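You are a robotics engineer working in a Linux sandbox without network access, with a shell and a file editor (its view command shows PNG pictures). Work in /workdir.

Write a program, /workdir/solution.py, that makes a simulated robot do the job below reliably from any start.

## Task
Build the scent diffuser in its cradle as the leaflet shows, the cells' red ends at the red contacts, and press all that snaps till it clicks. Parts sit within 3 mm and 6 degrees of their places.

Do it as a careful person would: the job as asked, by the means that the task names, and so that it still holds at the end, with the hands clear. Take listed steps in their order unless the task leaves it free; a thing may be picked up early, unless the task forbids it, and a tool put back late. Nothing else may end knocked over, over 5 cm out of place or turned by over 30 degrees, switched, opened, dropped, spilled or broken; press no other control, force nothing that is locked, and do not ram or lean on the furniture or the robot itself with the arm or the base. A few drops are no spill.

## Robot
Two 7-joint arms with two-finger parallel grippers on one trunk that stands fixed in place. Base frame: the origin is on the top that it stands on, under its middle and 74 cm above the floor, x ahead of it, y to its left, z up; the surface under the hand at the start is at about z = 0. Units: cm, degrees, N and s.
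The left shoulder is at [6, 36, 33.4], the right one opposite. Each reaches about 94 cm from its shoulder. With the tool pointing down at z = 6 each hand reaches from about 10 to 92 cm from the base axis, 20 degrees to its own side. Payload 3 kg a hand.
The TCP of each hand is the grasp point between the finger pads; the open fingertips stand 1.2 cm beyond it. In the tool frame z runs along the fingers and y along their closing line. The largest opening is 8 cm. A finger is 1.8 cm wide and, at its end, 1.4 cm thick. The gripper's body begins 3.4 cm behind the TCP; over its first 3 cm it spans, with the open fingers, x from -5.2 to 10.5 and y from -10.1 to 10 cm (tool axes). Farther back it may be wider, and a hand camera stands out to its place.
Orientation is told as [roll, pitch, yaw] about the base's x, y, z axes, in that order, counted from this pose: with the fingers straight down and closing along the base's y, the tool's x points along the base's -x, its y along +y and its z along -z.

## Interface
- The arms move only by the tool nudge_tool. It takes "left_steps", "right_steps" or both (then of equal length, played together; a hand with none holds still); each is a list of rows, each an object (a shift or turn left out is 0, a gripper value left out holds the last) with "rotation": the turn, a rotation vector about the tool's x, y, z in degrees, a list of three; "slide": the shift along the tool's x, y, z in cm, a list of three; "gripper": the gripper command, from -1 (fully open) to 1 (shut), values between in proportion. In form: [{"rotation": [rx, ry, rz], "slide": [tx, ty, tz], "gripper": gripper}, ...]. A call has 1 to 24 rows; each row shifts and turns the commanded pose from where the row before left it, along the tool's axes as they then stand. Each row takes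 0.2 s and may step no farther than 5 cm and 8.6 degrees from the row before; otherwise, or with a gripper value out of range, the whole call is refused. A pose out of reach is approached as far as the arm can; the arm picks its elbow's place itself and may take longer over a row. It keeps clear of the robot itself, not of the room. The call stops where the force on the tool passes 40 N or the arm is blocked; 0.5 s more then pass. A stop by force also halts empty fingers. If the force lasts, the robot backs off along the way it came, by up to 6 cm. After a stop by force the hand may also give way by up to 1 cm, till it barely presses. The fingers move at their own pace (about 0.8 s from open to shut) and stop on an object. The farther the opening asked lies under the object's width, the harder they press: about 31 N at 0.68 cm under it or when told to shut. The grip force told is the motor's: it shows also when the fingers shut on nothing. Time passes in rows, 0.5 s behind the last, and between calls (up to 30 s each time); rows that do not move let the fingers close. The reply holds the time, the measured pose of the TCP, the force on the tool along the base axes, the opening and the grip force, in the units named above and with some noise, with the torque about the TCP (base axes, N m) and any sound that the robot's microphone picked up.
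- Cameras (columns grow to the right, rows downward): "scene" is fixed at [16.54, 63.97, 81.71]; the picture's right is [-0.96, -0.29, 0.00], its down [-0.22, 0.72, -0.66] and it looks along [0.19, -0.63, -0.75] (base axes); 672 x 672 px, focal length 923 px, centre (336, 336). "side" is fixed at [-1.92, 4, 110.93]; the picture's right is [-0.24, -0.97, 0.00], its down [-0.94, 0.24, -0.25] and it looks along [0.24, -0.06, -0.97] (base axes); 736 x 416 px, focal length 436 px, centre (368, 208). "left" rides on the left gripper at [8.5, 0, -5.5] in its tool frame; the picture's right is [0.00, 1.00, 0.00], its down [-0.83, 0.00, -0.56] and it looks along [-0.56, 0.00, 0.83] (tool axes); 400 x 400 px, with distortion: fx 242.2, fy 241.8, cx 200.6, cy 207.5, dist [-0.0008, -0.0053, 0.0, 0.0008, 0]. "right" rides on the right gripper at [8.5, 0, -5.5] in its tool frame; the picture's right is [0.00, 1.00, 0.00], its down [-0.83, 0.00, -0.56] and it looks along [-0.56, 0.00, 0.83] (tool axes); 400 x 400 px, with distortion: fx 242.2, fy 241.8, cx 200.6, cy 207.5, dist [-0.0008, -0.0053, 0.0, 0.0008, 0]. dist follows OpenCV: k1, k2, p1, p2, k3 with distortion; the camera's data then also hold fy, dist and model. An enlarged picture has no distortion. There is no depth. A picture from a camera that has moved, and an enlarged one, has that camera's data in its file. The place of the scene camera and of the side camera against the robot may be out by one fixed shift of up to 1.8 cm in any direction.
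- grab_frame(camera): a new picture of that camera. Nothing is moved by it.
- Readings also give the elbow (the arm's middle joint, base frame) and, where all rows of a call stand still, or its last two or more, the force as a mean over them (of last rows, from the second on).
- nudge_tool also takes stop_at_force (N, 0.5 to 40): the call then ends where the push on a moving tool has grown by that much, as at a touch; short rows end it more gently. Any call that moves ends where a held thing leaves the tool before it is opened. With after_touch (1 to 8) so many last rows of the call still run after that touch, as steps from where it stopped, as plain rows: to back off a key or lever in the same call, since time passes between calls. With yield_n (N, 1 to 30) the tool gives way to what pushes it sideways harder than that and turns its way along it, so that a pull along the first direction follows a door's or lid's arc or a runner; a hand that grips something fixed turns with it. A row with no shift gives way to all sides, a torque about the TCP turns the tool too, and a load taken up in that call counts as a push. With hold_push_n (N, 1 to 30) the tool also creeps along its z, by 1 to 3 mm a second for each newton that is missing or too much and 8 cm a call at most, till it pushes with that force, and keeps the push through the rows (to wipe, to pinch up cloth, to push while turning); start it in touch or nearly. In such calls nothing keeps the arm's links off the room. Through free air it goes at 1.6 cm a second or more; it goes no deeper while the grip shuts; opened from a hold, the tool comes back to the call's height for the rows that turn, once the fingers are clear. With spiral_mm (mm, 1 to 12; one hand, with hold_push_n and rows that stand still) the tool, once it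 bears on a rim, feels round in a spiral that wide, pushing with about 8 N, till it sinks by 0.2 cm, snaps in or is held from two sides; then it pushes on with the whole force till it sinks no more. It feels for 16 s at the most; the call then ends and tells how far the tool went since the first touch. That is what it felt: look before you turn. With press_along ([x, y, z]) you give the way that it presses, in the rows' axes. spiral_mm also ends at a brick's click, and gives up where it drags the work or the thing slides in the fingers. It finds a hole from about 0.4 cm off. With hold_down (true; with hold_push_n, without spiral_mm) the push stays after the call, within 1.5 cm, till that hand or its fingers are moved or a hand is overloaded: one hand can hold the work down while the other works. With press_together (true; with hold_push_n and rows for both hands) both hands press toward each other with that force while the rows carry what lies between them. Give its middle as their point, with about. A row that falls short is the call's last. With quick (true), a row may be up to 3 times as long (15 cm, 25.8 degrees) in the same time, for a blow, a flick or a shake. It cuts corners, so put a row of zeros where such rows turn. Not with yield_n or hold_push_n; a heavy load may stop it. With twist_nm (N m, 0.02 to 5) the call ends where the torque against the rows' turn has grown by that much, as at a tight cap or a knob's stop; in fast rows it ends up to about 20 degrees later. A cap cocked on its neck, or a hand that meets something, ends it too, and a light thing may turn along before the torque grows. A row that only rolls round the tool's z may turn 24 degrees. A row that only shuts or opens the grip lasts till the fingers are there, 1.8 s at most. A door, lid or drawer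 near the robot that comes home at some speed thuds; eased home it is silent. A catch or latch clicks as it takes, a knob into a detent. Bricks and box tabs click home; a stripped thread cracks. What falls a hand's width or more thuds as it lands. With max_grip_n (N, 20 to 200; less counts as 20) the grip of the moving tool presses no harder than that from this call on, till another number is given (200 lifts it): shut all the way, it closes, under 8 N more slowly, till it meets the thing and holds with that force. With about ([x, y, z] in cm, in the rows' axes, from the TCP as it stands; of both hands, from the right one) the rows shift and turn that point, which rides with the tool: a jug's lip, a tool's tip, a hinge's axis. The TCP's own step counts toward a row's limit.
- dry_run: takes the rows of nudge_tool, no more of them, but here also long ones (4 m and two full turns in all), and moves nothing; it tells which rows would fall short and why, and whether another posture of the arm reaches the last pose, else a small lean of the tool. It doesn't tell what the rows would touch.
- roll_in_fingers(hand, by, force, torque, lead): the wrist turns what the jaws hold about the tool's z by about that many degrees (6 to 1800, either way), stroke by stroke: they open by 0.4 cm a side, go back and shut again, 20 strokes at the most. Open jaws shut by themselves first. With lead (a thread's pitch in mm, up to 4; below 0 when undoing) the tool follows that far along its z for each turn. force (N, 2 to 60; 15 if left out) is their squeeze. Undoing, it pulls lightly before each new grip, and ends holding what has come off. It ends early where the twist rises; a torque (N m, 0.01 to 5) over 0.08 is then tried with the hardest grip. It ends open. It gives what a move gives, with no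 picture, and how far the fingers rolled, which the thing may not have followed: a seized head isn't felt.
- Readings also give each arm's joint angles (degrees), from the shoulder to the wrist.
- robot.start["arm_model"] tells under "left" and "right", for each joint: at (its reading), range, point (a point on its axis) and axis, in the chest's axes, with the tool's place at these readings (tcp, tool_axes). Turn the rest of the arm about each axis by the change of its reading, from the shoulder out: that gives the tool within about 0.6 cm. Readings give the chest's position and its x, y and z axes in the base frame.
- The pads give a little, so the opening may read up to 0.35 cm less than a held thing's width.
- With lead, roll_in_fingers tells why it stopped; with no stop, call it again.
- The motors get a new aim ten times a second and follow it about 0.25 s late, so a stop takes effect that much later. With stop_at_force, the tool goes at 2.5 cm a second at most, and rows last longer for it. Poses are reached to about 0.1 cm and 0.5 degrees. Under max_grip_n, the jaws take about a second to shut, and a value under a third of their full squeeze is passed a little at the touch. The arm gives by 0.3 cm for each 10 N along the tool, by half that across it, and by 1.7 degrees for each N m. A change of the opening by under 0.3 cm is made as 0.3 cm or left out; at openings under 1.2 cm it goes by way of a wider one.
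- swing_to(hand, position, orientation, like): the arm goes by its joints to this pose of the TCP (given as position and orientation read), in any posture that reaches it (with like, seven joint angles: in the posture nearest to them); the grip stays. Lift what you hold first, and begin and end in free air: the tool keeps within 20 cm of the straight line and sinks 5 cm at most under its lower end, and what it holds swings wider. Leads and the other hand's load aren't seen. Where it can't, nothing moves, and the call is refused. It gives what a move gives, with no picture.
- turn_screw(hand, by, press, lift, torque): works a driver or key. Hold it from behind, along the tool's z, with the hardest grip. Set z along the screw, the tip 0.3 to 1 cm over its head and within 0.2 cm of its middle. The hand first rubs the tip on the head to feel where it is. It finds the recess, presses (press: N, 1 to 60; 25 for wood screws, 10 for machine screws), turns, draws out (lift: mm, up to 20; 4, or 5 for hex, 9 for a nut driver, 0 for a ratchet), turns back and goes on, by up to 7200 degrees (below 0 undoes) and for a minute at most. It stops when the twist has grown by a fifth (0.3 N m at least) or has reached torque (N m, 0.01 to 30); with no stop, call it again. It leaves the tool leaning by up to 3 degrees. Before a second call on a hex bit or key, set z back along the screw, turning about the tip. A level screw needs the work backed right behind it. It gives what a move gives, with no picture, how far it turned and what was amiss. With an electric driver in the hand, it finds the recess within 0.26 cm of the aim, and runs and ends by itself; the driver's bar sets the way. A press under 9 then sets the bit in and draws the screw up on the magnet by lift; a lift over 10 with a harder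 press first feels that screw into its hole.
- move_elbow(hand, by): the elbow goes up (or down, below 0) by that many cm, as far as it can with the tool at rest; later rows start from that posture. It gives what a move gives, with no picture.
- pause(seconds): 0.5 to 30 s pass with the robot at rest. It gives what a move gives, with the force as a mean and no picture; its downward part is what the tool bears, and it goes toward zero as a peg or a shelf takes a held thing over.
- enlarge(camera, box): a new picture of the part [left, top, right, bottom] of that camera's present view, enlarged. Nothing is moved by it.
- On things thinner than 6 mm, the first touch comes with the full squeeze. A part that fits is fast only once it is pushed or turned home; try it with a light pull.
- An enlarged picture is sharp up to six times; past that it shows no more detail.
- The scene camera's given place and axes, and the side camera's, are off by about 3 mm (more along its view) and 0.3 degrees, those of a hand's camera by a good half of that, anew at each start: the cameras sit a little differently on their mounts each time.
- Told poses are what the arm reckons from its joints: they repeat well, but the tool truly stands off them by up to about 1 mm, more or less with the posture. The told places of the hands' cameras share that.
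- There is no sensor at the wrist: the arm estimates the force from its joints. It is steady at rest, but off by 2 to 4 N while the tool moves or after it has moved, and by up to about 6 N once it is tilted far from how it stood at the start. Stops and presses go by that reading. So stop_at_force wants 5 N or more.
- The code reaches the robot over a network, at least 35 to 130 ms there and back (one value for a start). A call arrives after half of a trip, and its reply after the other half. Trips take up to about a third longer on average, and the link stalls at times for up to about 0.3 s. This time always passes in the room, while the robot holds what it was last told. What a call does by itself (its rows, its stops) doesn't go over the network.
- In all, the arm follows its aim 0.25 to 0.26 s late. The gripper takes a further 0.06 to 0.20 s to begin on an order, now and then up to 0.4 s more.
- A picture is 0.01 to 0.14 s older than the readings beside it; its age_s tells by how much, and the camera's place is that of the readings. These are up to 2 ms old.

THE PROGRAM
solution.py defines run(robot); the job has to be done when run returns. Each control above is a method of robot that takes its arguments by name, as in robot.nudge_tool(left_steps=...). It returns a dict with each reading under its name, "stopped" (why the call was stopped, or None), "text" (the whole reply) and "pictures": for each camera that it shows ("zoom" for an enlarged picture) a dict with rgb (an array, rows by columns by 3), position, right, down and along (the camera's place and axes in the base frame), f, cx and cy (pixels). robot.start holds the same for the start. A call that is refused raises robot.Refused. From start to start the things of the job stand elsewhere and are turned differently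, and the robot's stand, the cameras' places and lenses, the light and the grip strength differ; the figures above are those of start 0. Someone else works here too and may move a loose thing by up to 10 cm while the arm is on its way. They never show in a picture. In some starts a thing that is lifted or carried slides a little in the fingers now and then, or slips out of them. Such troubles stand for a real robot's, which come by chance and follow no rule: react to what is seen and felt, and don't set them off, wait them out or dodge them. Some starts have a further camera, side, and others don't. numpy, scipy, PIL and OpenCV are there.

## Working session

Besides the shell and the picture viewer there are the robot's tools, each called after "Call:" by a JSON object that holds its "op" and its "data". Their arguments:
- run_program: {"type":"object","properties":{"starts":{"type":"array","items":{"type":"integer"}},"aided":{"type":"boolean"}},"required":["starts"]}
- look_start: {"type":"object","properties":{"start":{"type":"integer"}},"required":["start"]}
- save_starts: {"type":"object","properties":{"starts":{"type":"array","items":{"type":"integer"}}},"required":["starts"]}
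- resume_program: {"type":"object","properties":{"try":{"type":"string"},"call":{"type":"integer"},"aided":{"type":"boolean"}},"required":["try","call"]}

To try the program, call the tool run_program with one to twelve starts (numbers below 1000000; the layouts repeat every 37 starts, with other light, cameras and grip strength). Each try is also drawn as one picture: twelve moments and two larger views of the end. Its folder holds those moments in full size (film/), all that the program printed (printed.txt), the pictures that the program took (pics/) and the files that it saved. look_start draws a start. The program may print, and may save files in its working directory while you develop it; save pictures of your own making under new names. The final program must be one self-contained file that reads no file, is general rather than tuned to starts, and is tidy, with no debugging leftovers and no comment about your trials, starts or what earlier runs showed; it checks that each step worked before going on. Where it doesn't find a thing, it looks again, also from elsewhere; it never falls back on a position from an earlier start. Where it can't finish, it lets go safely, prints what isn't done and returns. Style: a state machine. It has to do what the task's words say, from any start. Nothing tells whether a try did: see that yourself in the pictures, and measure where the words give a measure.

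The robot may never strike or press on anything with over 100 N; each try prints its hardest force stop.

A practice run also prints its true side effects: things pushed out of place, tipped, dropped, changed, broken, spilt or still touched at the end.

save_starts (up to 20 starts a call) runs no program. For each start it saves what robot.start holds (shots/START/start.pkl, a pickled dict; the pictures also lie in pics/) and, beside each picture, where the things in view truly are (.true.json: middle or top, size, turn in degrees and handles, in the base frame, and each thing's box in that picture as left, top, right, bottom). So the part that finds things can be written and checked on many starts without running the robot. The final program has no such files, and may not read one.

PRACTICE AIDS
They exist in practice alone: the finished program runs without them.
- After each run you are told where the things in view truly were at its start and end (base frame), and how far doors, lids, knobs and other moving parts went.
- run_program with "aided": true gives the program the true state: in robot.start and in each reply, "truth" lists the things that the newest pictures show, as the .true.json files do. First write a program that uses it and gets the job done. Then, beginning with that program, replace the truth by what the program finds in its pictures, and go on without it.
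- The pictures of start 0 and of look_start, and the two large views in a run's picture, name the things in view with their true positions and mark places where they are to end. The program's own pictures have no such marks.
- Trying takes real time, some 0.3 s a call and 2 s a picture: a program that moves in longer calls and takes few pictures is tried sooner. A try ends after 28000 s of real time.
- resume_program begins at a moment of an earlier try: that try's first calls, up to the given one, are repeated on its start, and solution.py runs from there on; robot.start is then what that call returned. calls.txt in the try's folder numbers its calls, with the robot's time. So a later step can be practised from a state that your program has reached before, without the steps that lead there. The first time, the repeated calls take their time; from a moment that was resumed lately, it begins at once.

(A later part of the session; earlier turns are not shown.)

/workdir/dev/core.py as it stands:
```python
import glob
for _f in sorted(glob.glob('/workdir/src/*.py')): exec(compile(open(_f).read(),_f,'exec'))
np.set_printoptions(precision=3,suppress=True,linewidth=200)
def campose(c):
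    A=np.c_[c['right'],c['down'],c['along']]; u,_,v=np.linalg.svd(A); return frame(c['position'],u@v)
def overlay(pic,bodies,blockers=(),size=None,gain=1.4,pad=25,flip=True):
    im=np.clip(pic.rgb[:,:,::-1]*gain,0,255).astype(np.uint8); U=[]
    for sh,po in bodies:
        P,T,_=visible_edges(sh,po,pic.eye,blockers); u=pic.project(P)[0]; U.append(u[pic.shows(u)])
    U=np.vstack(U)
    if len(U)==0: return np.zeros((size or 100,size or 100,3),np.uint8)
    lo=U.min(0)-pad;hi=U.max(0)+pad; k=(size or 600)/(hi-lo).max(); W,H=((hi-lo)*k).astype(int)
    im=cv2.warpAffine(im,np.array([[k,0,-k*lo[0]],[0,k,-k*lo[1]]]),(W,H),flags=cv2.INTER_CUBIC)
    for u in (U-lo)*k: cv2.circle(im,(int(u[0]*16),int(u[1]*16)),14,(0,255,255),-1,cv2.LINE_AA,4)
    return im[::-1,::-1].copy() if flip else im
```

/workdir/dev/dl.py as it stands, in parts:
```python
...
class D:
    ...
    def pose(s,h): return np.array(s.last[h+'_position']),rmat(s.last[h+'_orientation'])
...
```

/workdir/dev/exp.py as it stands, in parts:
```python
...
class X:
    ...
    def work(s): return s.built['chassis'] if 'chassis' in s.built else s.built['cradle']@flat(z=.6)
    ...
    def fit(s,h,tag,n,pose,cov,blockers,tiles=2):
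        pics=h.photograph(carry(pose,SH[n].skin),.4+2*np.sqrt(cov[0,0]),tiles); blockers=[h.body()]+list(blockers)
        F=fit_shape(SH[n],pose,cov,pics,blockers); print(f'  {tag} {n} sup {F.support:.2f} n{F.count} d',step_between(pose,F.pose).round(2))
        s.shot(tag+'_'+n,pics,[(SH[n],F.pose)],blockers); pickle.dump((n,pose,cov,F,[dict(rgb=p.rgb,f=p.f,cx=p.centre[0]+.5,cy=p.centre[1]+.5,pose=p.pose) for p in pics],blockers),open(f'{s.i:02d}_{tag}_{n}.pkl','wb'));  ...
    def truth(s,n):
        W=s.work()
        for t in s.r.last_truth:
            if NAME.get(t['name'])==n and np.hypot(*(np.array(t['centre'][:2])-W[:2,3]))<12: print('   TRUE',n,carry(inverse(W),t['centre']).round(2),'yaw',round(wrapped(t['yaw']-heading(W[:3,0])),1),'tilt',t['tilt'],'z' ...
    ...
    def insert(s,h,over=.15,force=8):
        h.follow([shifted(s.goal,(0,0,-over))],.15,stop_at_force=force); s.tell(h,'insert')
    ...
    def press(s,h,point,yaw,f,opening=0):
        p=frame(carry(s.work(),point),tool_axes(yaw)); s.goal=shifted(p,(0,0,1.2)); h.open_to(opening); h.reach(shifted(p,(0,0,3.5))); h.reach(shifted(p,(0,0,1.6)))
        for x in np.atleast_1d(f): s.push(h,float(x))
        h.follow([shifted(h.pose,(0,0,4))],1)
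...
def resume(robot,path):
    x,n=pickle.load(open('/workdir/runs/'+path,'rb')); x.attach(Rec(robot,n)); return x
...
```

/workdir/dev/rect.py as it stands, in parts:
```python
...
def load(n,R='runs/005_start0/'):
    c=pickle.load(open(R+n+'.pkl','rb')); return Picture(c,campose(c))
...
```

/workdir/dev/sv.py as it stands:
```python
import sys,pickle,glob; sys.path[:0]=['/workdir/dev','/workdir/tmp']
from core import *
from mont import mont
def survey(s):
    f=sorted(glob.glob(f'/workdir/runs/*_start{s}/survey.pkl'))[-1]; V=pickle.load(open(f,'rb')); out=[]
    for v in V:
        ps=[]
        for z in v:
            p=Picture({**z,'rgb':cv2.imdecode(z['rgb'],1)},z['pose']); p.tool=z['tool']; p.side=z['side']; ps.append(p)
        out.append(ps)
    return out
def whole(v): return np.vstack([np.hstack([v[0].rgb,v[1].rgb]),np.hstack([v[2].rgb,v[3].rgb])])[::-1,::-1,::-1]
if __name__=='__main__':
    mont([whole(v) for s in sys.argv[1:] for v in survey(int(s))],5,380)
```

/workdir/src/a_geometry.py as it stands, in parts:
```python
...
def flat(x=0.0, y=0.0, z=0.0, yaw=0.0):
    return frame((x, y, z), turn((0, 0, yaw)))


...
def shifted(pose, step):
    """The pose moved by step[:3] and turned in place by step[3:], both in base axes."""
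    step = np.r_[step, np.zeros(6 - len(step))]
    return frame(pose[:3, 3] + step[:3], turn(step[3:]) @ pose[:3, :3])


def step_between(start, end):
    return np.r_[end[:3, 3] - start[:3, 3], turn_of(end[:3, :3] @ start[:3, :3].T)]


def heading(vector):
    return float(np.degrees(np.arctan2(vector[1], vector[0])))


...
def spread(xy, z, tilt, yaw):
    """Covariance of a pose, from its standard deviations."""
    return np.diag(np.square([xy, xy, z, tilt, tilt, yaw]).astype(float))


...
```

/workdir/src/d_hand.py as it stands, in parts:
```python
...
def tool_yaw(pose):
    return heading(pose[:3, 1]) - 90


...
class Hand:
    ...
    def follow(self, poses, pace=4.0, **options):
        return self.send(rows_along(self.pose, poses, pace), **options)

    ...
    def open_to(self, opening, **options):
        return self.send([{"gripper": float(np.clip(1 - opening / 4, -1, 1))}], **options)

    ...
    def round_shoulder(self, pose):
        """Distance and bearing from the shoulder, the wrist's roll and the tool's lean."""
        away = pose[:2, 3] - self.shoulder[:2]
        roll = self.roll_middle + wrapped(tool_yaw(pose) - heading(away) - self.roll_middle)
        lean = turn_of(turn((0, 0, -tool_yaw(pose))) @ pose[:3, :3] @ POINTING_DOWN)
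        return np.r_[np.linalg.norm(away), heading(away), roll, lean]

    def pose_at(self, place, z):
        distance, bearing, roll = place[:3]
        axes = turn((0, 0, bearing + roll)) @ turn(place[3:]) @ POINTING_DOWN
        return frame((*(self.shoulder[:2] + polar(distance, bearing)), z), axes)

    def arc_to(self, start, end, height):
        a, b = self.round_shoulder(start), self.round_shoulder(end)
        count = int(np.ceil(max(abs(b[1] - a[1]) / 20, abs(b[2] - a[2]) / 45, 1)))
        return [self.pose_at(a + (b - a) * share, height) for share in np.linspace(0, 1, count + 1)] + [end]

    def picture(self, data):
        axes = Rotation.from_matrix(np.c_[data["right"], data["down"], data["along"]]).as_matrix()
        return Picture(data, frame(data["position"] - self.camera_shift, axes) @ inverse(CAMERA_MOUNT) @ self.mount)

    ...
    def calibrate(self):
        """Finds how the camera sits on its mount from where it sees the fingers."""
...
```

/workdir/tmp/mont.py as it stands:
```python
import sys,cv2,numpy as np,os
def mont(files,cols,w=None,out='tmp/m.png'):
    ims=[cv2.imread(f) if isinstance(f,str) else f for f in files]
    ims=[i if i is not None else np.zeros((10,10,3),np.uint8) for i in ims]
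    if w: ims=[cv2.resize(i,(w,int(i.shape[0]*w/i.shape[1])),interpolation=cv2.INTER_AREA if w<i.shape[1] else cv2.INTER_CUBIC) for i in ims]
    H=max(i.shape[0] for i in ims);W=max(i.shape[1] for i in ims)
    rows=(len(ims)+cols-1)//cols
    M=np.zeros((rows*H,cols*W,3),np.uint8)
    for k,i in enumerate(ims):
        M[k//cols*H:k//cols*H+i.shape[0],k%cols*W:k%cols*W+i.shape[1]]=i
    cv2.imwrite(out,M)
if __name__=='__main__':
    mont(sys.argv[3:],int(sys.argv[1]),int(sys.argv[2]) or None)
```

```bash
cd /workdir; head -8 runs/021_start0/printed.txt | cut -c1-200; python3 tmp/mont.py 1 1400 runs/021_start0/16_lift_sleeve.jpg runs/021_start0/18_near_vent.jpg runs/021_start0/18_check_vent.jpg; cat > solution.py <<'E'
import sys; sys.path.insert(0,'/workdir/dev')
from exp import *
def run(robot):
    x=resume(robot,'021_start0/state_19.pkl'); h=x.hands['right']
    x.press(h,(5.5,0,13.8),tool_yaw(h.pose)-heading(x.work()[:3,0])*0,(15,22,26,30,35))
    x.r.grab_frame(camera='right'); x.truth('vent')
    h.open_to(8); h.follow([h.pose@flat(0,0,-3)]); print(h.reply['right_joint angles'])
    x.fit(h,'check','vent',x.built['vent'],spread(.08,.2,1,1),[])
E
```

```text
[ 38.934  21.751 204.249  -0.     48.      0.   ] 1.7905928130550186
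[ 0.032  0.047 -5.92  -0.043 -0.332  0.003] [97.8, -63.2, -116.2, 152.6, -161.8, 17.6, -104.6]
  table sleeve sup 0.43 n504 d [-0.03  0.05 -0.04 -0.1   0.09  1.48]
True
5.55 18.4
  lift sleeve sup 0.48 n527 d [ 0.12  0.04 -0.1  -0.02  0.02  0.  ]
[ 34.92   13.332 213.984   0.028 -41.973  -0.011] 4.858174078460228
[-0.011  0.013 -5.044  0.304  0.287  0.215] [134.9, -34.3, -114.1, 136.2, -43.3, 82.4, -171.1]
```

View /workdir/tmp/m.png

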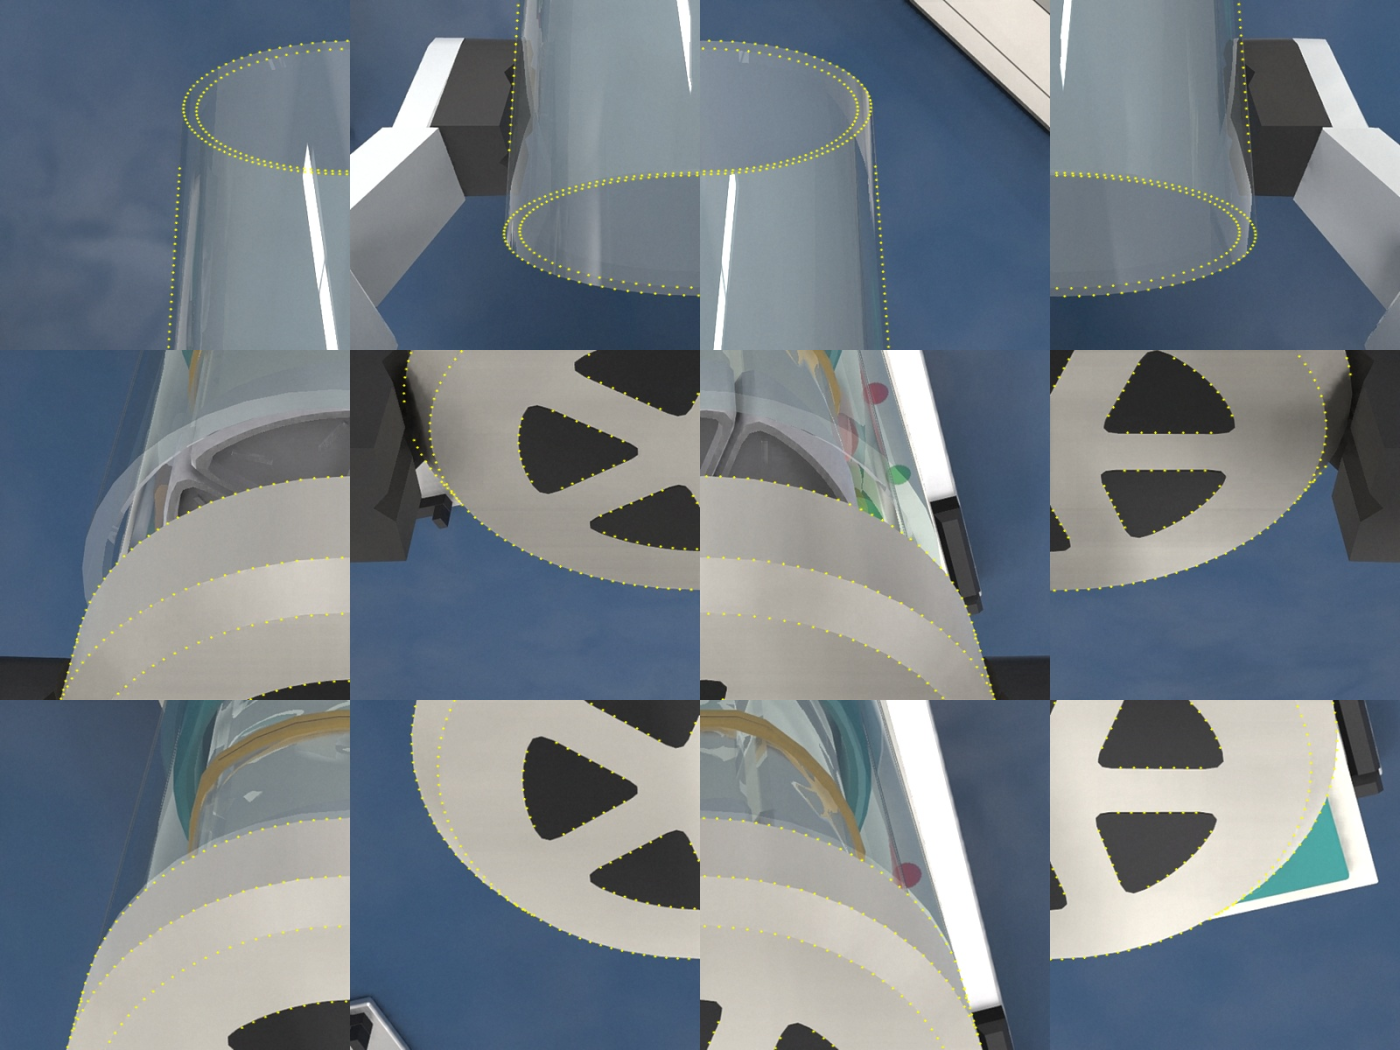

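Call:
{"op": "resume_program", "data": {"try": "runs/021_start0", "call": 1084, "aided": true}}

```text
start 0: the program crashed; ended at 996 s after 16 calls; force stops 0; side effects: df crown is still touched; picture: runs/022_start0/film.png
truly, at the start (base frame, cm): diffuser chassis middle [15.5, 13.9, 1.6], turned 118.0 degrees; small fan middle [48.7, 0.5, 0.5], turned 138.0 degrees; circuit board middle [31.3, 12.1, 1.4], turned -80.0 degrees; filter pad middle [10.3, -16.5, 0.5], turned -90.0 degrees; scented tube bundle middle [47.0, -35.9, 3.4], turned 119.0 degrees; fan retainer middle [42.5, -5.5, 0.5], turned -101.0 degrees; fan retainer middle [53.1, 12.9, 0.5], turned -128.0 degrees; battery cell middle [43.0, 8.9, 0.7], turned 102.0 degrees; battery cell middle [42.7, 16.8, 0.7], turned 81.0 degrees; diffuser cover middle [30.3, -39.5, 1.7], turned 75.0 degrees; battery hatch middle [53.3, 27.6, 0.8], turned -177.0 degrees; speed knob middle [47.1, -11.5, 0.8], turned -176.0 degrees; green key cap middle [51.7, 18.9, 0.6], turned -67.0 degrees; red key cap middle [36.6, -0.7, 0.6], turned 150.0 degrees; turret cup middle [59.2, -31.3, 1.7], turned 145.0 degrees; clear sleeve middle [43.7, -20.0, 2.8], turned -44.0 degrees
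truly, at the end (base frame, cm): diffuser chassis middle [29.6, -5.9, 2.1], turned -90.0 degrees; scented tube bundle middle [29.7, -11.4, 8.9], turned -163.0 degrees; diffuser cover middle [29.6, -5.9, 3.2], turned -90.0 degrees; battery hatch middle [29.6, -0.3, 4.8], turned 90.0 degrees; speed knob middle [30.4, -5.9, 5.3], turned -90.0 degrees; green key cap middle [28.3, -4.8, 5.1], turned -121.0 degrees; red key cap middle [28.3, -7.0, 5.1], turned -121.0 degrees; turret cup middle [29.6, -11.4, 6.1], turned 126.0 degrees; clear sleeve middle [29.6, -11.4, 9.7], turned 90.0 degrees; vent cap middle [29.6, -11.4, 13.5], turned -19.0 degrees; leaflet middle [67.7, -4.0, 13.3], turned -91.0 degrees; wedge cap middle [33.3, 63.2, 1.0], turned -70.0 degrees; open wedge tube middle [36.5, 92.7, 3.2], turned -90.0 degrees; wedge cap middle [33.5, 56.6, 1.0], turned -125.0 degrees; wedge cap middle [40.6, 63.2, 1.0], turned -100.0 degrees; parts tray middle [37.0, 56.5, 1.2], turned -90.0 degrees
   push 15.0 off [0.04 0.06 0.08] F [-3.4 -4.8 17.1] w 0.0
   # 1097 nudge_tool  {'heard': 'snap'}
   push 22.0 off [ 0.05 -0.02 -0.02] F [-4.3 -6.4 20.2] w 0.0
   push 26.0 off [ 0.05 -0.02 -0.03] F [-5.1 -7.5 25.8] w 0.0
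   push 30.0 off [ 0.06 -0.02 -0.03] F [-6.  -8.6 28.7] w 0.0
Traceback (most recent call last):
  File "solution.py", line 5, in run
    x.press(h,(5.5,0,13.8),tool_yaw(h.pose)-heading(x.work()[:3,0])*0,(15,22,26,30,35))
    ~~~~~~~^^^^^^^^^^^^^^^^^^^^^^^^^^^^^^^^^^^^^^^^^^^^^^^^^^^^^^^^^^^^^^^^^^^^^^^^^^^^
  File "/workdir/dev/exp.py", line 132, in press
    for x in np.atleast_1d(f): s.push(h,float(x))
                               ~~~~~~^^^^^^^^^^^^
  File "/workdir/dev/exp.py", line 125, in push
    def push(s,h,f,rows=6): h.send([{}]*rows,hold_push_n=f); s.tell(h,f'push {f}')
                            ~~~~~~^^^^^^^^^^^^^^^^^^^^^^^^^
  File "/workdir/src/d_hand.py", line 74, in send
    if self.read(self.robot.nudge_tool(**{f"{self.side}_steps": rows[first:first + 24]}, **options))["stopped"]:
                 ~~~~~~~~~~~~~~~~~~~~~^^^^^^^^^^^^^^^^^^^^^^^^^^^^^^^^^^^^^^^^^^^^^^^^^^^^^^^^^^^^^
  File "/workdir/dev/exp.py", line 12, in g
    s.n+=1; r=f(**a); s.note(r)
              ~^^^^^
Refused: 35.0 is not a number from 1 to 30
```

```bash
cd /workdir; cat runs/010_start0/solution.py; ls runs/021_start0/pics | wc -l; ls -la --time-style=full-iso runs/021_start0/pics | sed -n '4p;$p'; df -h /workdir | tail -1; du -sh runs; python3 - <<'E'
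import pickle,numpy as np
T=pickle.load(open('tmp/allt.pkl','rb')); print(type(T), type(T[0]))
s=pickle.load(open('shots/0/start.pkl','rb'))
for k,v in s['arm_model']['right'].items(): print(k,v)
P=np.array([[*pickle.load(open(f'shots/{i}/start.pkl','rb'))[h+'_position'],*pickle.load(open(f'shots/{i}/start.pkl','rb'))[h+'_orientation']] for i in range(37) for h in('left','right')])
print(P[::2].min(0),P[::2].max(0),P[1::2].min(0),P[1::2].max(0))
E
```

```text
import sys; sys.path.insert(0,'/workdir/dev')
from exp import *
def run(robot):
    hands=[Hand(robot,k) for k in('left','right')]; out=[]
    for h in hands: h.calibrate(); print(h.side,step_between(CAMERA_MOUNT,h.mount))
    def park(h): return h.follow(h.arc_to(h.pose,h.pose_at(np.array([42,65*h.outward,0,0,0,0.]),42),42),pace=4.8)
    for h in hands: h.follow([shifted(h.pose,(0,0,42-h.pose[2,3]))])
    park(hands[0])
    for h in hands[::-1]:
        for r,b in ((40,-50),(62,-25),(40,0),(60,30),(40,50)):
            p=h.pose_at(np.array([r,b*h.outward,0,0,22,0.]),42)
            ok=h.follow(h.arc_to(h.pose,p,42),pace=4.8); e=np.abs(step_between(h.pose,p)).max()
            if not ok or e>1: print(h.side,r,b,h.reply['stopped'],e)
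            v=[]
            for box in ([0,0,200,200],[200,0,400,200],[0,200,200,400],[200,200,400,400]):
                z=robot.enlarge(camera=h.side,box=box)['pictures']['zoom']; q=h.picture(z)
                v.append(dict(rgb=cv2.imencode('.png',z['rgb'])[1],f=z['f'],cx=z['cx'],cy=z['cy'],pose=q.pose,tool=h.pose,side=h.side))
            out.append(v)
        park(h)
    pickle.dump(out,open('survey.pkl','wb'))
126
-rw-r--r-- 1 agent agent    202 1970-01-01 00:00:00.000000000 +0000 1000_zoom.json
-rw-r--r-- 1 agent agent 157987 1970-01-01 00:00:00.000000000 +0000 999_zoom.png
/dev/vda        252G  2.4G   79G   3% /
769M	runs
<class 'dict'> <class 'list'>
at [-0.59, -18.01, 0.69, 144.99, 0.27, 53.02, -0.12]
range [[-164.0, 164.0], [-99.0, 99.0], [-164.0, 164.0], [6.0, 174.0], [-164.0, 164.0], [-33.0, 179.0], [-209.0, 119.0]]
point [[6.0, -36.0, 0.0], [6.0, -36.0, 0.0], [-3.77, -35.9, 30.05], [4.07, -35.88, 32.61], [39.71, -35.9, 16.1], [39.71, -35.9, 16.1], [48.51, -35.92, 5.4]]
axis [[0.0, 0.0, 1.0], [0.0104, 0.9999, 0.0], [-0.3092, 0.0032, 0.951], [-0.001, 1.0, -0.0037], [0.7989, -0.0014, -0.6015], [0.0018, 1.0, 0.0], [0.0001, 0.0, -1.0]]
slides [False, False, False, False, False, False, False]
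tcp [48.52, -35.92, -4.6]
tool_axes [[-1.0, -0.0004, -0.0001], [-0.0004, 1.0, 0.0], [0.0001, 0.0, -1.0]]
[ 43.48 -10.79  23.73  -0.1   -0.1   -0.1 ] [66.56 49.44 34.18  0.1   0.    0.1 ] [ 19.3  -75.83  24.01  -0.1   -0.1   -0.1 ] [69.43  2.92 34.05  0.2   0.1   0.1 ]
```

```bash
cd /workdir; cat > solution.py <<'E'
import sys; sys.path.insert(0,'/workdir/dev')
from exp import *
def run(robot):
    hands=[Hand(robot,k) for k in('left','right')]; out=[]
    for h in hands:
        if not h.calibrate(): print('no cal')
        h.follow([shifted(h.pose,(0,0,38-h.pose[2,3]))]); a=h.round_shoulder(h.pose); a[0]=38; h.follow([h.pose_at(a,44)])
    def go(h,b,tilt,z):
        p=h.pose_at(np.array([38,b*h.outward,0,0,tilt,0.]),z)
        ok=h.follow(h.arc_to(h.pose,p,z),pace=4.8); e=np.abs(step_between(h.pose,p)).max()
        if not ok or e>1: print(h.side,b,h.reply['stopped'],e)
    go(hands[1],65,0,44)
    for h,bs in zip(hands,((-50,-15,20,55),(55,20,-15,-50))):
        for b in bs:
            go(h,b,16,48); v=[]
            for box in ([0,0,200,200],[200,0,400,200],[0,200,200,400],[200,200,400,400]):
                z=robot.enlarge(camera=h.side,box=box)['pictures']['zoom']; q=h.picture(z)
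                v.append(dict(rgb=cv2.imencode('.png',z['rgb'])[1],f=z['f'],cx=z['cx'],cy=z['cy'],pose=q.pose,tool=h.pose,side=h.side))
            out.append(v)
        if h is hands[0]: go(h,65,0,44)
    pickle.dump(out,open('survey.pkl','wb'))
E
```

```text
(no output)
```

Call:
{"op": "run_program", "data": {"starts": [40,45,47,49,52,57,58,60,65,66]}}

```text
start 40: the program ran to its end; ended at 35 s after 50 calls; force stops 0; side effects: none; picture: runs/023_start40/film.png
truly, at the start (base frame, cm): diffuser chassis middle [21.4, -19.1, 1.6], turned -148.0 degrees; small fan middle [37.8, -30.2, 0.5], turned -146.0 degrees; circuit board middle [46.2, -24.1, 1.4], turned 41.0 degrees; filter pad middle [43.7, -47.3, 0.5], turned 65.0 degrees; scented tube bundle middle [43.8, -81.0, 3.4], turned 80.0 degrees; fan retainer middle [38.2, -51.5, 0.5], turned -98.0 degrees; fan retainer middle [33.0, -11.2, 0.5], turned 11.0 degrees; battery cell middle [37.8, -39.2, 0.7], turned 111.0 degrees; battery cell middle [48.2, -37.3, 0.7], turned -42.0 degrees; diffuser cover middle [16.1, -67.8, 1.7], turned -114.0 degrees; battery hatch middle [16.6, -49.7, 0.8], turned -156.0 degrees; speed knob middle [52.2, -47.4, 0.8], turned -73.0 degrees; green key cap middle [28.7, -30.6, 0.6], turned -139.0 degrees; red key cap middle [51.9, -54.3, 0.6], turned -9.0 degrees; turret cup middle [57.8, -79.1, 1.7], turned -90.0 degrees; clear sleeve middle [21.8, -83.7, 2.8], turned 55.0 degrees
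truly, at the end (base frame, cm): diffuser chassis middle [21.4, -19.1, 1.6], turned -148.0 degrees; small fan middle [37.8, -30.2, 0.5], turned -146.0 degrees; circuit board middle [46.2, -24.1, 1.4], turned 41.0 degrees; filter pad middle [43.7, -47.3, 0.5], turned 65.0 degrees; scented tube bundle middle [43.8, -81.0, 3.4], turned 80.0 degrees; fan retainer middle [38.2, -51.5, 0.5], turned -98.0 degrees; fan retainer middle [33.0, -11.2, 0.5], turned 11.0 degrees; battery cell middle [37.8, -39.2, 0.7], turned 111.0 degrees; battery cell middle [48.2, -37.3, 0.7], turned -42.0 degrees; diffuser cover middle [16.1, -67.8, 1.7], turned -114.0 degrees; battery hatch middle [16.6, -49.7, 0.8], turned -156.0 degrees; speed knob middle [52.2, -47.4, 0.8], turned -73.0 degrees; green key cap middle [28.7, -30.6, 0.6], turned -139.0 degrees; red key cap middle [51.9, -54.3, 0.6], turned -9.0 degrees; turret cup middle [57.8, -79.1, 1.7], turned -90.0 degrees; clear sleeve middle [21.8, -83.7, 2.8], turned 55.0 degrees

start 45: the program ran to its end; ended at 36 s after 50 calls; force stops 0; side effects: none; picture: runs/023_start45/film.png
truly, at the start (base frame, cm): diffuser chassis middle [11.6, 19.5, 1.6], turned -4.0 degrees; small fan middle [56.3, 42.7, 0.5], turned 67.0 degrees; circuit board middle [18.5, 45.0, 1.4], turned -131.0 degrees; filter pad middle [17.5, 3.1, 0.5], turned -121.0 degrees; scented tube bundle middle [39.7, -20.4, 3.4], turned 89.0 degrees; fan retainer middle [29.7, 36.8, 0.5], turned 110.0 degrees; fan retainer middle [38.1, 55.7, 0.5], turned -4.0 degrees; battery cell middle [35.0, 26.2, 0.7], turned -66.0 degrees; battery cell middle [29.4, 33.0, 0.7], turned -173.0 degrees; diffuser cover middle [20.3, -10.6, 1.7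], turned 154.0 degrees; battery hatch middle [42.9, 36.6, 0.8], turned 136.0 degrees; speed knob middle [41.6, 26.0, 0.8], turned 135.0 degrees; green key cap middle [24.3, 6.4, 0.6], turned 129.0 degrees; red key cap middle [41.1, 4.8, 0.6], turned 85.0 degrees; turret cup middle [42.5, 12.5, 1.7], turned 141.0 degrees; clear sleeve middle [49.1, -6.3, 2.8], turned -39.0 degrees
truly, at the end (base frame, cm): diffuser chassis middle [11.6, 19.5, 1.6], turned -4.0 degrees; small fan middle [56.3, 42.7, 0.5], turned 67.0 degrees; circuit board middle [18.5, 45.0, 1.4], turned -131.0 degrees; filter pad middle [17.5, 3.1, 0.5], turned -121.0 degrees; scented tube bundle middle [39.7, -20.4, 3.4], turned 89.0 degrees; fan retainer middle [38.1, 55.7, 0.5], turned -4.0 degrees; battery cell middle [35.0, 26.2, 0.7], turned -66.0 degrees; battery cell middle [29.4, 33.0, 0.7], turned -173.0 degrees; diffuser cover middle [20.3, -10.6, 1.7], turned 154.0 degrees; battery hatch middle [42.9, 36.6, 0.8], turned 136.0 degrees; speed knob middle [41.6, 26.0, 0.8], turned 135.0 degrees; green key cap middle [24.3, 6.4, 0.6], turned 129.0 degrees; red key cap middle [41.1, 4.8, 0.6], turned 85.0 degrees; turret cup middle [42.5, 12.5, 1.7], turned 141.0 degrees; clear sleeve middle [49.1, -6.3, 2.8], turned -39.0 degrees; vent cap middle [49.6, -18.9, 1.0], turned 179.0 degrees

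start 47: the program ran to its end; ended at 31 s after 50 calls; force stops 0; side effects: none; picture: runs/023_start47/film.png
truly, at the start (base frame, cm): diffuser chassis middle [19.3, 5.1, 1.6], turned -55.0 degrees; small fan middle [46.7, 16.3, 0.5], turned -97.0 degrees; circuit board middle [49.5, 6.2, 1.4], turned -125.0 degrees; filter pad middle [50.3, -45.0, 0.5], turned 61.0 degrees; scented tube bundle middle [43.2, -58.2, 3.4], turned 96.0 degrees; fan retainer middle [19.0, -19.7, 0.5], turned -44.0 degrees; fan retainer middle [53.9, -35.7, 0.5], turned -157.0 degrees; battery cell middle [34.7, -7.9, 0.7], turned -118.0 degrees; battery cell middle [41.8, -4.3, 0.7], turned -6.0 degrees; diffuser cover middle [23.3, -56.2, 1.7], turned 126.0 degrees; battery hatch middle [37.3, -21.8, 0.8], turned -167.0 degrees; speed knob middle [48.8, -61.3, 0.8], turned 2.0 degrees; green key cap middle [20.2, -28.5, 0.6], turned 106.0 degrees; red key cap middle [27.2, -40.1, 0.6], turned -6.0 degrees; turret cup middle [29.6, -74.4, 1.7], turned 123.0 degrees; clear sleeve middle [49.9, -21.5, 2.8], turned -89.0 degrees
truly, at the end (base frame, cm): diffuser chassis middle [19.3, 5.1, 1.6], turned -55.0 degrees; small fan middle [46.7, 16.3, 0.5], turned -97.0 degrees; circuit board middle [49.5, 6.2, 1.4], turned -125.0 degrees; filter pad middle [50.3, -45.0, 0.5], turned 61.0 degrees; scented tube bundle middle [43.2, -58.2, 3.4], turned 96.0 degrees; fan retainer middle [19.0, -19.7, 0.5], turned -44.0 degrees; fan retainer middle [53.9, -35.7, 0.5], turned -157.0 degrees; battery cell middle [34.7, -7.9, 0.7], turned -118.0 degrees; battery cell middle [41.8, -4.3, 0.7], turned -6.0 degrees; diffuser cover middle [23.3, -56.2, 1.7], turned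 126.0 degrees; battery hatch middle [37.3, -21.8, 0.8], turned -167.0 degrees; speed knob middle [48.8, -61.3, 0.8], turned 2.0 degrees; green key cap middle [20.2, -28.5, 0.6], turned 106.0 degrees; red key cap middle [27.2, -40.1, 0.6], turned -6.0 degrees; turret cup middle [29.6, -74.4, 1.7], turned 123.0 degrees; clear sleeve middle [49.9, -21.5, 2.8], turned -89.0 degrees

start 49: the program ran to its end; ended at 37 s after 50 calls; force stops 0; side effects: none; picture: runs/023_start49/film.png
truly, at the start (base frame, cm): diffuser chassis middle [17.7, 23.1, 1.6], turned -139.0 degrees; small fan middle [36.1, 41.0, 0.5], turned -7.0 degrees; circuit board middle [44.0, 53.9, 1.4], turned 54.0 degrees; filter pad middle [14.5, 5.9, 0.5], turned -23.0 degrees; scented tube bundle middle [33.3, -20.1, 3.4], turned 125.0 degrees; fan retainer middle [35.2, 26.3, 0.5], turned -8.0 degrees; fan retainer middle [43.2, 43.4, 0.5], turned -179.0 degrees; battery cell middle [43.3, 20.4, 0.7], turned 23.0 degrees; battery cell middle [51.4, 15.0, 0.7], turned 146.0 degrees; diffuser cover middle [19.0, -17.5, 1.7], turned 143.0 degrees; battery hatch middle [31.8, 50.7, 0.8], turned 24.0 degrees; speed knob middle [38.2, 12.8, 0.8], turned 63.0 degrees; green key cap middle [37.9, 18.2, 0.6], turned -8.0 degrees; red key cap middle [44.1, 15.7, 0.6], turned 45.0 degrees; turret cup middle [61.5, -19.5, 1.7], turned -42.0 degrees; clear sleeve middle [43.9, -7.8, 2.8], turned 161.0 degrees
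truly, at the end (base frame, cm): diffuser chassis middle [17.7, 23.1, 1.6], turned -139.0 degrees; small fan middle [36.1, 41.0, 0.5], turned -7.0 degrees; circuit board middle [44.0, 53.9, 1.4], turned 54.0 degrees; filter pad middle [14.5, 5.9, 0.5], turned -23.0 degrees; scented tube bundle middle [33.3, -20.1, 3.4], turned 125.0 degrees; fan retainer middle [35.2, 26.3, 0.5], turned -8.0 degrees; fan retainer middle [43.2, 43.4, 0.5], turned -179.0 degrees; battery cell middle [43.3, 20.4, 0.7], turned 23.0 degrees; battery cell middle [51.4, 15.0, 0.7], turned 146.0 degrees; diffuser cover middle [19.0, -17.5, 1.7], turned 143.0 degrees; battery hatch middle [31.8, 50.7, 0.8], turned 24.0 degrees; speed knob middle [38.2, 12.8, 0.8], turned 63.0 degrees; green key cap middle [37.9, 18.2, 0.6], turned -8.0 degrees; red key cap middle [44.1, 15.7, 0.6], turned 45.0 degrees; turret cup middle [61.5, -19.5, 1.7], turned -42.0 degrees; clear sleeve middle [43.9, -7.8, 2.8], turned 161.0 degrees

start 52: the program ran to its end; ended at 34 s after 50 calls; force stops 0; side effects: none; picture: runs/023_start52/film.png
truly, at the start (base frame, cm): diffuser chassis middle [29.1, 18.3, 1.6], turned -91.0 degrees; small fan middle [21.1, 6.8, 0.5], turned 90.0 degrees; circuit board middle [55.8, 24.7, 1.4], turned -26.0 degrees; filter pad middle [47.8, -41.6, 0.5], turned 165.0 degrees; scented tube bundle middle [48.5, -28.2, 3.4], turned 119.0 degrees; fan retainer middle [47.0, 32.2, 0.5], turned 113.0 degrees; fan retainer middle [26.7, 34.2, 0.5], turned -128.0 degrees; battery cell middle [40.7, 14.7, 0.7], turned -110.0 degrees; battery cell middle [44.9, -5.2, 0.7], turned 162.0 degrees; diffuser cover middle [34.6, -26.5, 1.7], turned -155.0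 degrees; battery hatch middle [51.5, 16.6, 0.8], turned -35.0 degrees; speed knob middle [50.1, 1.5, 0.8], turned 127.0 degrees; green key cap middle [22.5, -25.7, 0.6], turned -58.0 degrees; red key cap middle [43.9, 4.1, 0.6], turned 76.0 degrees; turret cup middle [19.7, -42.4, 1.7], turned 28.0 degrees; clear sleeve middle [44.2, -11.2, 2.8], turned 21.0 degrees
truly, at the end (base frame, cm): diffuser chassis middle [29.1, 18.3, 1.6], turned -91.0 degrees; small fan middle [21.1, 6.8, 0.5], turned 90.0 degrees; circuit board middle [55.8, 24.7, 1.4], turned -26.0 degrees; filter pad middle [47.8, -41.6, 0.5], turned 165.0 degrees; scented tube bundle middle [48.5, -28.2, 3.4], turned 119.0 degrees; fan retainer middle [47.0, 32.2, 0.5], turned 113.0 degrees; fan retainer middle [26.7, 34.2, 0.5], turned -128.0 degrees; battery cell middle [40.7, 14.7, 0.7], turned -110.0 degrees; battery cell middle [44.9, -5.2, 0.7], turned 162.0 degrees; diffuser cover middle [34.6, -26.5, 1.7], turned -155.0 degrees; battery hatch middle [51.5, 16.6, 0.8], turned -35.0 degrees; speed knob middle [50.1, 1.5, 0.8], turned 127.0 degrees; green key cap middle [22.5, -25.7, 0.6], turned -58.0 degrees; red key cap middle [43.9, 4.1, 0.6], turned 76.0 degrees; turret cup middle [19.7, -42.4, 1.7], turned 28.0 degrees; clear sleeve middle [44.2, -11.2, 2.8], turned 21.0 degrees

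start 57: the program ran to its end; ended at 30 s after 50 calls; force stops 0; side effects: none; picture: runs/023_start57/film.png
truly, at the start (base frame, cm): diffuser chassis middle [25.8, -19.2, 1.6], turned 172.0 degrees; small fan middle [19.4, -35.8, 0.5], turned 75.0 degrees; circuit board middle [29.9, -5.6, 1.4], turned 74.0 degrees; filter pad middle [28.8, -72.5, 0.5], turned 53.0 degrees; scented tube bundle middle [39.9, -68.6, 3.4], turned 111.0 degrees; fan retainer middle [44.6, -11.7, 0.5], turned -161.0 degrees; fan retainer middle [17.1, -11.1, 0.5], turned -17.0 degrees; battery cell middle [43.8, -21.4, 0.9], turned 20.0 degrees; battery cell middle [49.0, -22.1, 1.0], turned -100.0 degrees; diffuser cover middle [18.2, -60.7, 1.7], turned 93.0 degrees; battery hatch middle [53.0, -7.6, 0.8], turned 44.0 degrees; speed knob middle [48.4, -14.0, 0.8], turned 55.0 degrees; green key cap middle [46.5, -8.4, 0.6], turned -39.0 degrees; red key cap middle [39.4, -26.2, 0.6], turned -76.0 degrees; turret cup middle [37.9, -57.6, 1.7], turned 128.0 degrees; clear sleeve middle [50.2, -76.2, 2.8], turned -169.0 degrees
truly, at the end (base frame, cm): diffuser chassis middle [25.8, -19.2, 1.6], turned 172.0 degrees; small fan middle [19.4, -35.8, 0.5], turned 75.0 degrees; circuit board middle [29.9, -5.6, 1.4], turned 74.0 degrees; filter pad middle [28.8, -72.5, 0.5], turned 53.0 degrees; scented tube bundle middle [39.9, -68.6, 3.4], turned 111.0 degrees; fan retainer middle [44.6, -11.7, 0.5], turned -161.0 degrees; fan retainer middle [17.1, -11.1, 0.5], turned -17.0 degrees; battery cell middle [43.8, -21.4, 0.9], turned 20.0 degrees; battery cell middle [49.0, -22.1, 1.0], turned -100.0 degrees; diffuser cover middle [18.2, -60.7, 1.7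], turned 93.0 degrees; battery hatch middle [53.0, -7.6, 0.8], turned 44.0 degrees; speed knob middle [48.4, -14.0, 0.8], turned 55.0 degrees; green key cap middle [46.5, -8.4, 0.6], turned -39.0 degrees; red key cap middle [39.4, -26.2, 0.6], turned -76.0 degrees; turret cup middle [37.9, -57.6, 1.7], turned 128.0 degrees; clear sleeve middle [50.2, -76.2, 2.8], turned -169.0 degrees

start 58: the program ran to its end; ended at 31 s after 50 calls; force stops 0; side effects: none; picture: runs/023_start58/film.png
truly, at the start (base frame, cm): diffuser chassis middle [26.0, 29.6, 1.6], turned 54.0 degrees; small fan middle [42.3, 22.5, 0.5], turned 140.0 degrees; circuit board middle [22.5, 49.0, 1.4], turned -24.0 degrees; filter pad middle [52.2, -3.7, 0.5], turned 8.0 degrees; scented tube bundle middle [40.8, -18.5, 3.4], turned 93.0 degrees; fan retainer middle [36.1, 24.3, 0.5], turned 40.0 degrees; fan retainer middle [19.3, 11.9, 0.5], turned 29.0 degrees; battery cell middle [41.2, 36.8, 0.7], turned -29.0 degrees; battery cell middle [51.6, 29.0, 1.4], turned -90.0 degrees; diffuser cover middle [30.0, -19.1, 1.7], turned -113.0 degrees; battery hatch middle [49.0, 43.4, 0.8], turned -153.0 degrees; speed knob middle [32.3, 44.1, 0.8], turned 127.0 degrees; green key cap middle [25.8, 1.5, 0.6], turned 101.0 degrees; red key cap middle [31.2, -1.3, 0.6], turned 137.0 degrees; turret cup middle [50.7, 21.7, 1.7], turned 174.0 degrees; clear sleeve middle [47.9, 5.3, 2.8], turned -108.0 degrees
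truly, at the end (base frame, cm): diffuser chassis middle [26.0, 29.6, 1.6], turned 54.0 degrees; small fan middle [42.3, 22.5, 0.5], turned 140.0 degrees; circuit board middle [22.5, 49.0, 1.4], turned -24.0 degrees; filter pad middle [52.2, -3.7, 0.5], turned 8.0 degrees; scented tube bundle middle [40.8, -18.5, 3.4], turned 93.0 degrees; fan retainer middle [36.1, 24.3, 0.5], turned 40.0 degrees; fan retainer middle [19.3, 11.9, 0.5], turned 29.0 degrees; battery cell middle [41.2, 36.8, 0.7], turned -29.0 degrees; battery cell middle [51.6, 29.0, 1.4], turned -90.0 degrees; diffuser cover middle [30.0, -19.1, 1.7], turned -113.0 degrees; battery hatch middle [49.0, 43.4, 0.8], turned -153.0 degrees; speed knob middle [32.3, 44.1, 0.8], turned 127.0 degrees; green key cap middle [25.8, 1.5, 0.6], turned 101.0 degrees; red key cap middle [31.2, -1.3, 0.6], turned 137.0 degrees; turret cup middle [50.7, 21.7, 1.7], turned 174.0 degrees; clear sleeve middle [47.9, 5.3, 2.8], turned -108.0 degrees

start 60: the program ran to its end; ended at 32 s after 50 calls; force stops 0; side effects: none; picture: runs/023_start60/film.png
truly, at the start (base frame, cm): diffuser chassis middle [23.7, 28.0, 1.6], turned 86.0 degrees; small fan middle [38.7, 12.3, 0.5], turned 143.0 degrees; circuit board middle [41.1, 24.7, 1.4], turned -119.0 degrees; filter pad middle [50.0, -16.3, 0.5], turned 148.0 degrees; scented tube bundle middle [36.8, -25.7, 3.4], turned 100.0 degrees; fan retainer middle [37.6, 7.1, 0.5], turned -92.0 degrees; fan retainer middle [15.7, 12.2, 0.5], turned 14.0 degrees; battery cell middle [33.7, 27.5, 0.7], turned -42.0 degrees; battery cell middle [49.0, 19.3, 1.0], turned -170.0 degrees; diffuser cover middle [18.9, -15.0, 1.7], turned -24.0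 degrees; battery hatch middle [52.2, 34.3, 0.8], turned 27.0 degrees; speed knob middle [54.5, 10.6, 0.8], turned -165.0 degrees; green key cap middle [20.4, 4.0, 0.6], turned 33.0 degrees; red key cap middle [55.5, 6.7, 0.6], turned -78.0 degrees; turret cup middle [34.3, -16.6, 1.7], turned 110.0 degrees; clear sleeve middle [29.2, -43.8, 2.8], turned 169.0 degrees
truly, at the end (base frame, cm): diffuser chassis middle [23.7, 28.0, 1.6], turned 86.0 degrees; small fan middle [38.7, 12.3, 0.5], turned 143.0 degrees; circuit board middle [41.1, 24.7, 1.4], turned -119.0 degrees; filter pad middle [50.0, -16.3, 0.5], turned 148.0 degrees; scented tube bundle middle [36.8, -25.7, 3.4], turned 100.0 degrees; fan retainer middle [37.6, 7.1, 0.5], turned -92.0 degrees; fan retainer middle [15.7, 12.2, 0.5], turned 14.0 degrees; battery cell middle [33.7, 27.5, 0.7], turned -42.0 degrees; battery cell middle [49.0, 19.3, 1.0], turned -170.0 degrees; diffuser cover middle [18.9, -15.0, 1.7], turned -24.0 degrees; battery hatch middle [52.2, 34.3, 0.8], turned 27.0 degrees; speed knob middle [54.5, 10.6, 0.8], turned -165.0 degrees; green key cap middle [20.4, 4.0, 0.6], turned 33.0 degrees; red key cap middle [55.5, 6.7, 0.6], turned -78.0 degrees; turret cup middle [34.3, -16.6, 1.7], turned 110.0 degrees; clear sleeve middle [29.2, -43.8, 2.8], turned 169.0 degrees

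start 65: the program ran to its end; ended at 35 s after 50 calls; force stops 0; side effects: none; picture: runs/023_start65/film.png
truly, at the start (base frame, cm): diffuser chassis middle [33.1, 49.2, 1.6], turned 37.0 degrees; small fan middle [16.8, 2.4, 0.5], turned 179.0 degrees; circuit board middle [39.6, 33.6, 1.4], turned -103.0 degrees; filter pad middle [13.2, -25.2, 0.5], turned -117.0 degrees; scented tube bundle middle [27.5, -25.1, 3.4], turned 118.0 degrees; fan retainer middle [60.2, 35.0, 0.5], turned 139.0 degrees; fan retainer middle [38.8, 17.5, 0.5], turned 81.0 degrees; battery cell middle [40.2, 11.9, 0.7], turned -169.0 degrees; battery cell middle [35.6, 26.9, 0.7], turned 147.0 degrees; diffuser cover middle [17.2, -10.0, 1.7], turned 147.0 degrees; battery hatch middle [19.4, 32.8, 0.8], turned -39.0 degrees; speed knob middle [36.8, -7.7, 0.8], turned 176.0 degrees; green key cap middle [34.4, 18.7, 0.6], turned 168.0 degrees; red key cap middle [33.2, 13.9, 0.6], turned 121.0 degrees; turret cup middle [32.7, -1.7, 1.7], turned -94.0 degrees; clear sleeve middle [49.5, -26.6, 2.8], turned -155.0 degrees
truly, at the end (base frame, cm): diffuser chassis middle [33.1, 49.2, 1.6], turned 37.0 degrees; small fan middle [16.8, 2.4, 0.5], turned 179.0 degrees; circuit board middle [39.6, 33.6, 1.4], turned -103.0 degrees; filter pad middle [13.2, -25.2, 0.5], turned -117.0 degrees; scented tube bundle middle [27.5, -25.1, 3.4], turned 118.0 degrees; fan retainer middle [60.2, 35.0, 0.5], turned 139.0 degrees; fan retainer middle [38.8, 17.5, 0.5], turned 81.0 degrees; battery cell middle [40.2, 11.9, 0.7], turned -169.0 degrees; battery cell middle [35.6, 26.9, 0.7], turned 147.0 degrees; diffuser cover middle [17.2, -10.0, 1.7], turned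 147.0 degrees; battery hatch middle [19.4, 32.8, 0.8], turned -39.0 degrees; speed knob middle [36.8, -7.7, 0.8], turned 176.0 degrees; green key cap middle [34.4, 18.7, 0.6], turned 168.0 degrees; red key cap middle [33.2, 13.9, 0.6], turned 121.0 degrees; turret cup middle [32.7, -1.7, 1.7], turned -94.0 degrees; clear sleeve middle [49.5, -26.6, 2.8], turned -155.0 degrees

start 66: the program ran to its end; ended at 33 s after 50 calls; force stops 0; side effects: none; picture: runs/023_start66/film.png
truly, at the start (base frame, cm): diffuser chassis middle [30.6, 37.8, 1.6], turned -99.0 degrees; small fan middle [43.4, 2.1, 0.5], turned -9.0 degrees; circuit board middle [15.1, 24.6, 1.4], turned -72.0 degrees; filter pad middle [15.9, 14.8, 0.5], turned 4.0 degrees; scented tube bundle middle [40.6, -20.9, 3.4], turned 114.0 degrees; fan retainer middle [21.0, 12.8, 0.5], turned 168.0 degrees; fan retainer middle [23.7, 43.4, 0.5], turned 17.0 degrees; battery cell middle [38.6, 9.0, 0.7], turned 122.0 degrees; battery cell middle [41.8, 17.4, 0.7], turned 86.0 degrees; diffuser cover middle [22.4, -13.0, 1.7], turned 3.0 degrees; battery hatch middle [40.3, 57.7, 0.8], turned -66.0 degrees; speed knob middle [44.7, 34.0, 0.8], turned -161.0 degrees; green key cap middle [45.4, 11.0, 0.6], turned 46.0 degrees; red key cap middle [38.6, 23.0, 0.6], turned 130.0 degrees; turret cup middle [17.4, -3.0, 1.7], turned -68.0 degrees; clear sleeve middle [55.4, -19.4, 2.8], turned -137.0 degrees
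truly, at the end (base frame, cm): diffuser chassis middle [30.6, 37.8, 1.6], turned -99.0 degrees; small fan middle [43.4, 2.1, 0.5], turned -9.0 degrees; circuit board middle [15.1, 24.6, 1.4], turned -72.0 degrees; filter pad middle [15.9, 14.8, 0.5], turned 4.0 degrees; scented tube bundle middle [40.6, -20.9, 3.4], turned 114.0 degrees; fan retainer middle [21.0, 12.8, 0.5], turned 168.0 degrees; fan retainer middle [23.7, 43.4, 0.5], turned 17.0 degrees; battery cell middle [38.6, 9.0, 0.7], turned 122.0 degrees; battery cell middle [41.8, 17.4, 0.7], turned 86.0 degrees; diffuser cover middle [22.4, -13.0, 1.7], turned 3.0 degrees; battery hatch middle [40.3, 57.7, 0.8], turned -66.0 degrees; speed knob middle [44.7, 34.0, 0.8], turned -161.0 degrees; green key cap middle [45.4, 11.0, 0.6], turned 46.0 degrees; red key cap middle [38.6, 23.0, 0.6], turned 130.0 degrees; turret cup middle [17.4, -3.0, 1.7], turned -68.0 degrees; clear sleeve middle [55.4, -19.4, 2.8], turned -137.0 degrees
```

```bash
cd /workdir; python3 - <<'E'
import sys; sys.path[:0]=['/workdir/dev']
from sv import *
ims=[]
for s,k in ((40,5),(45,1),(47,6),(49,1),(52,1),(57,6),(58,1),(60,1),(65,1),(66,1),(40,4),(52,7)):
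    ims.append(whole(survey(s)[k]))
mont(ims,4,480)
E
```

```text
(no output)
```

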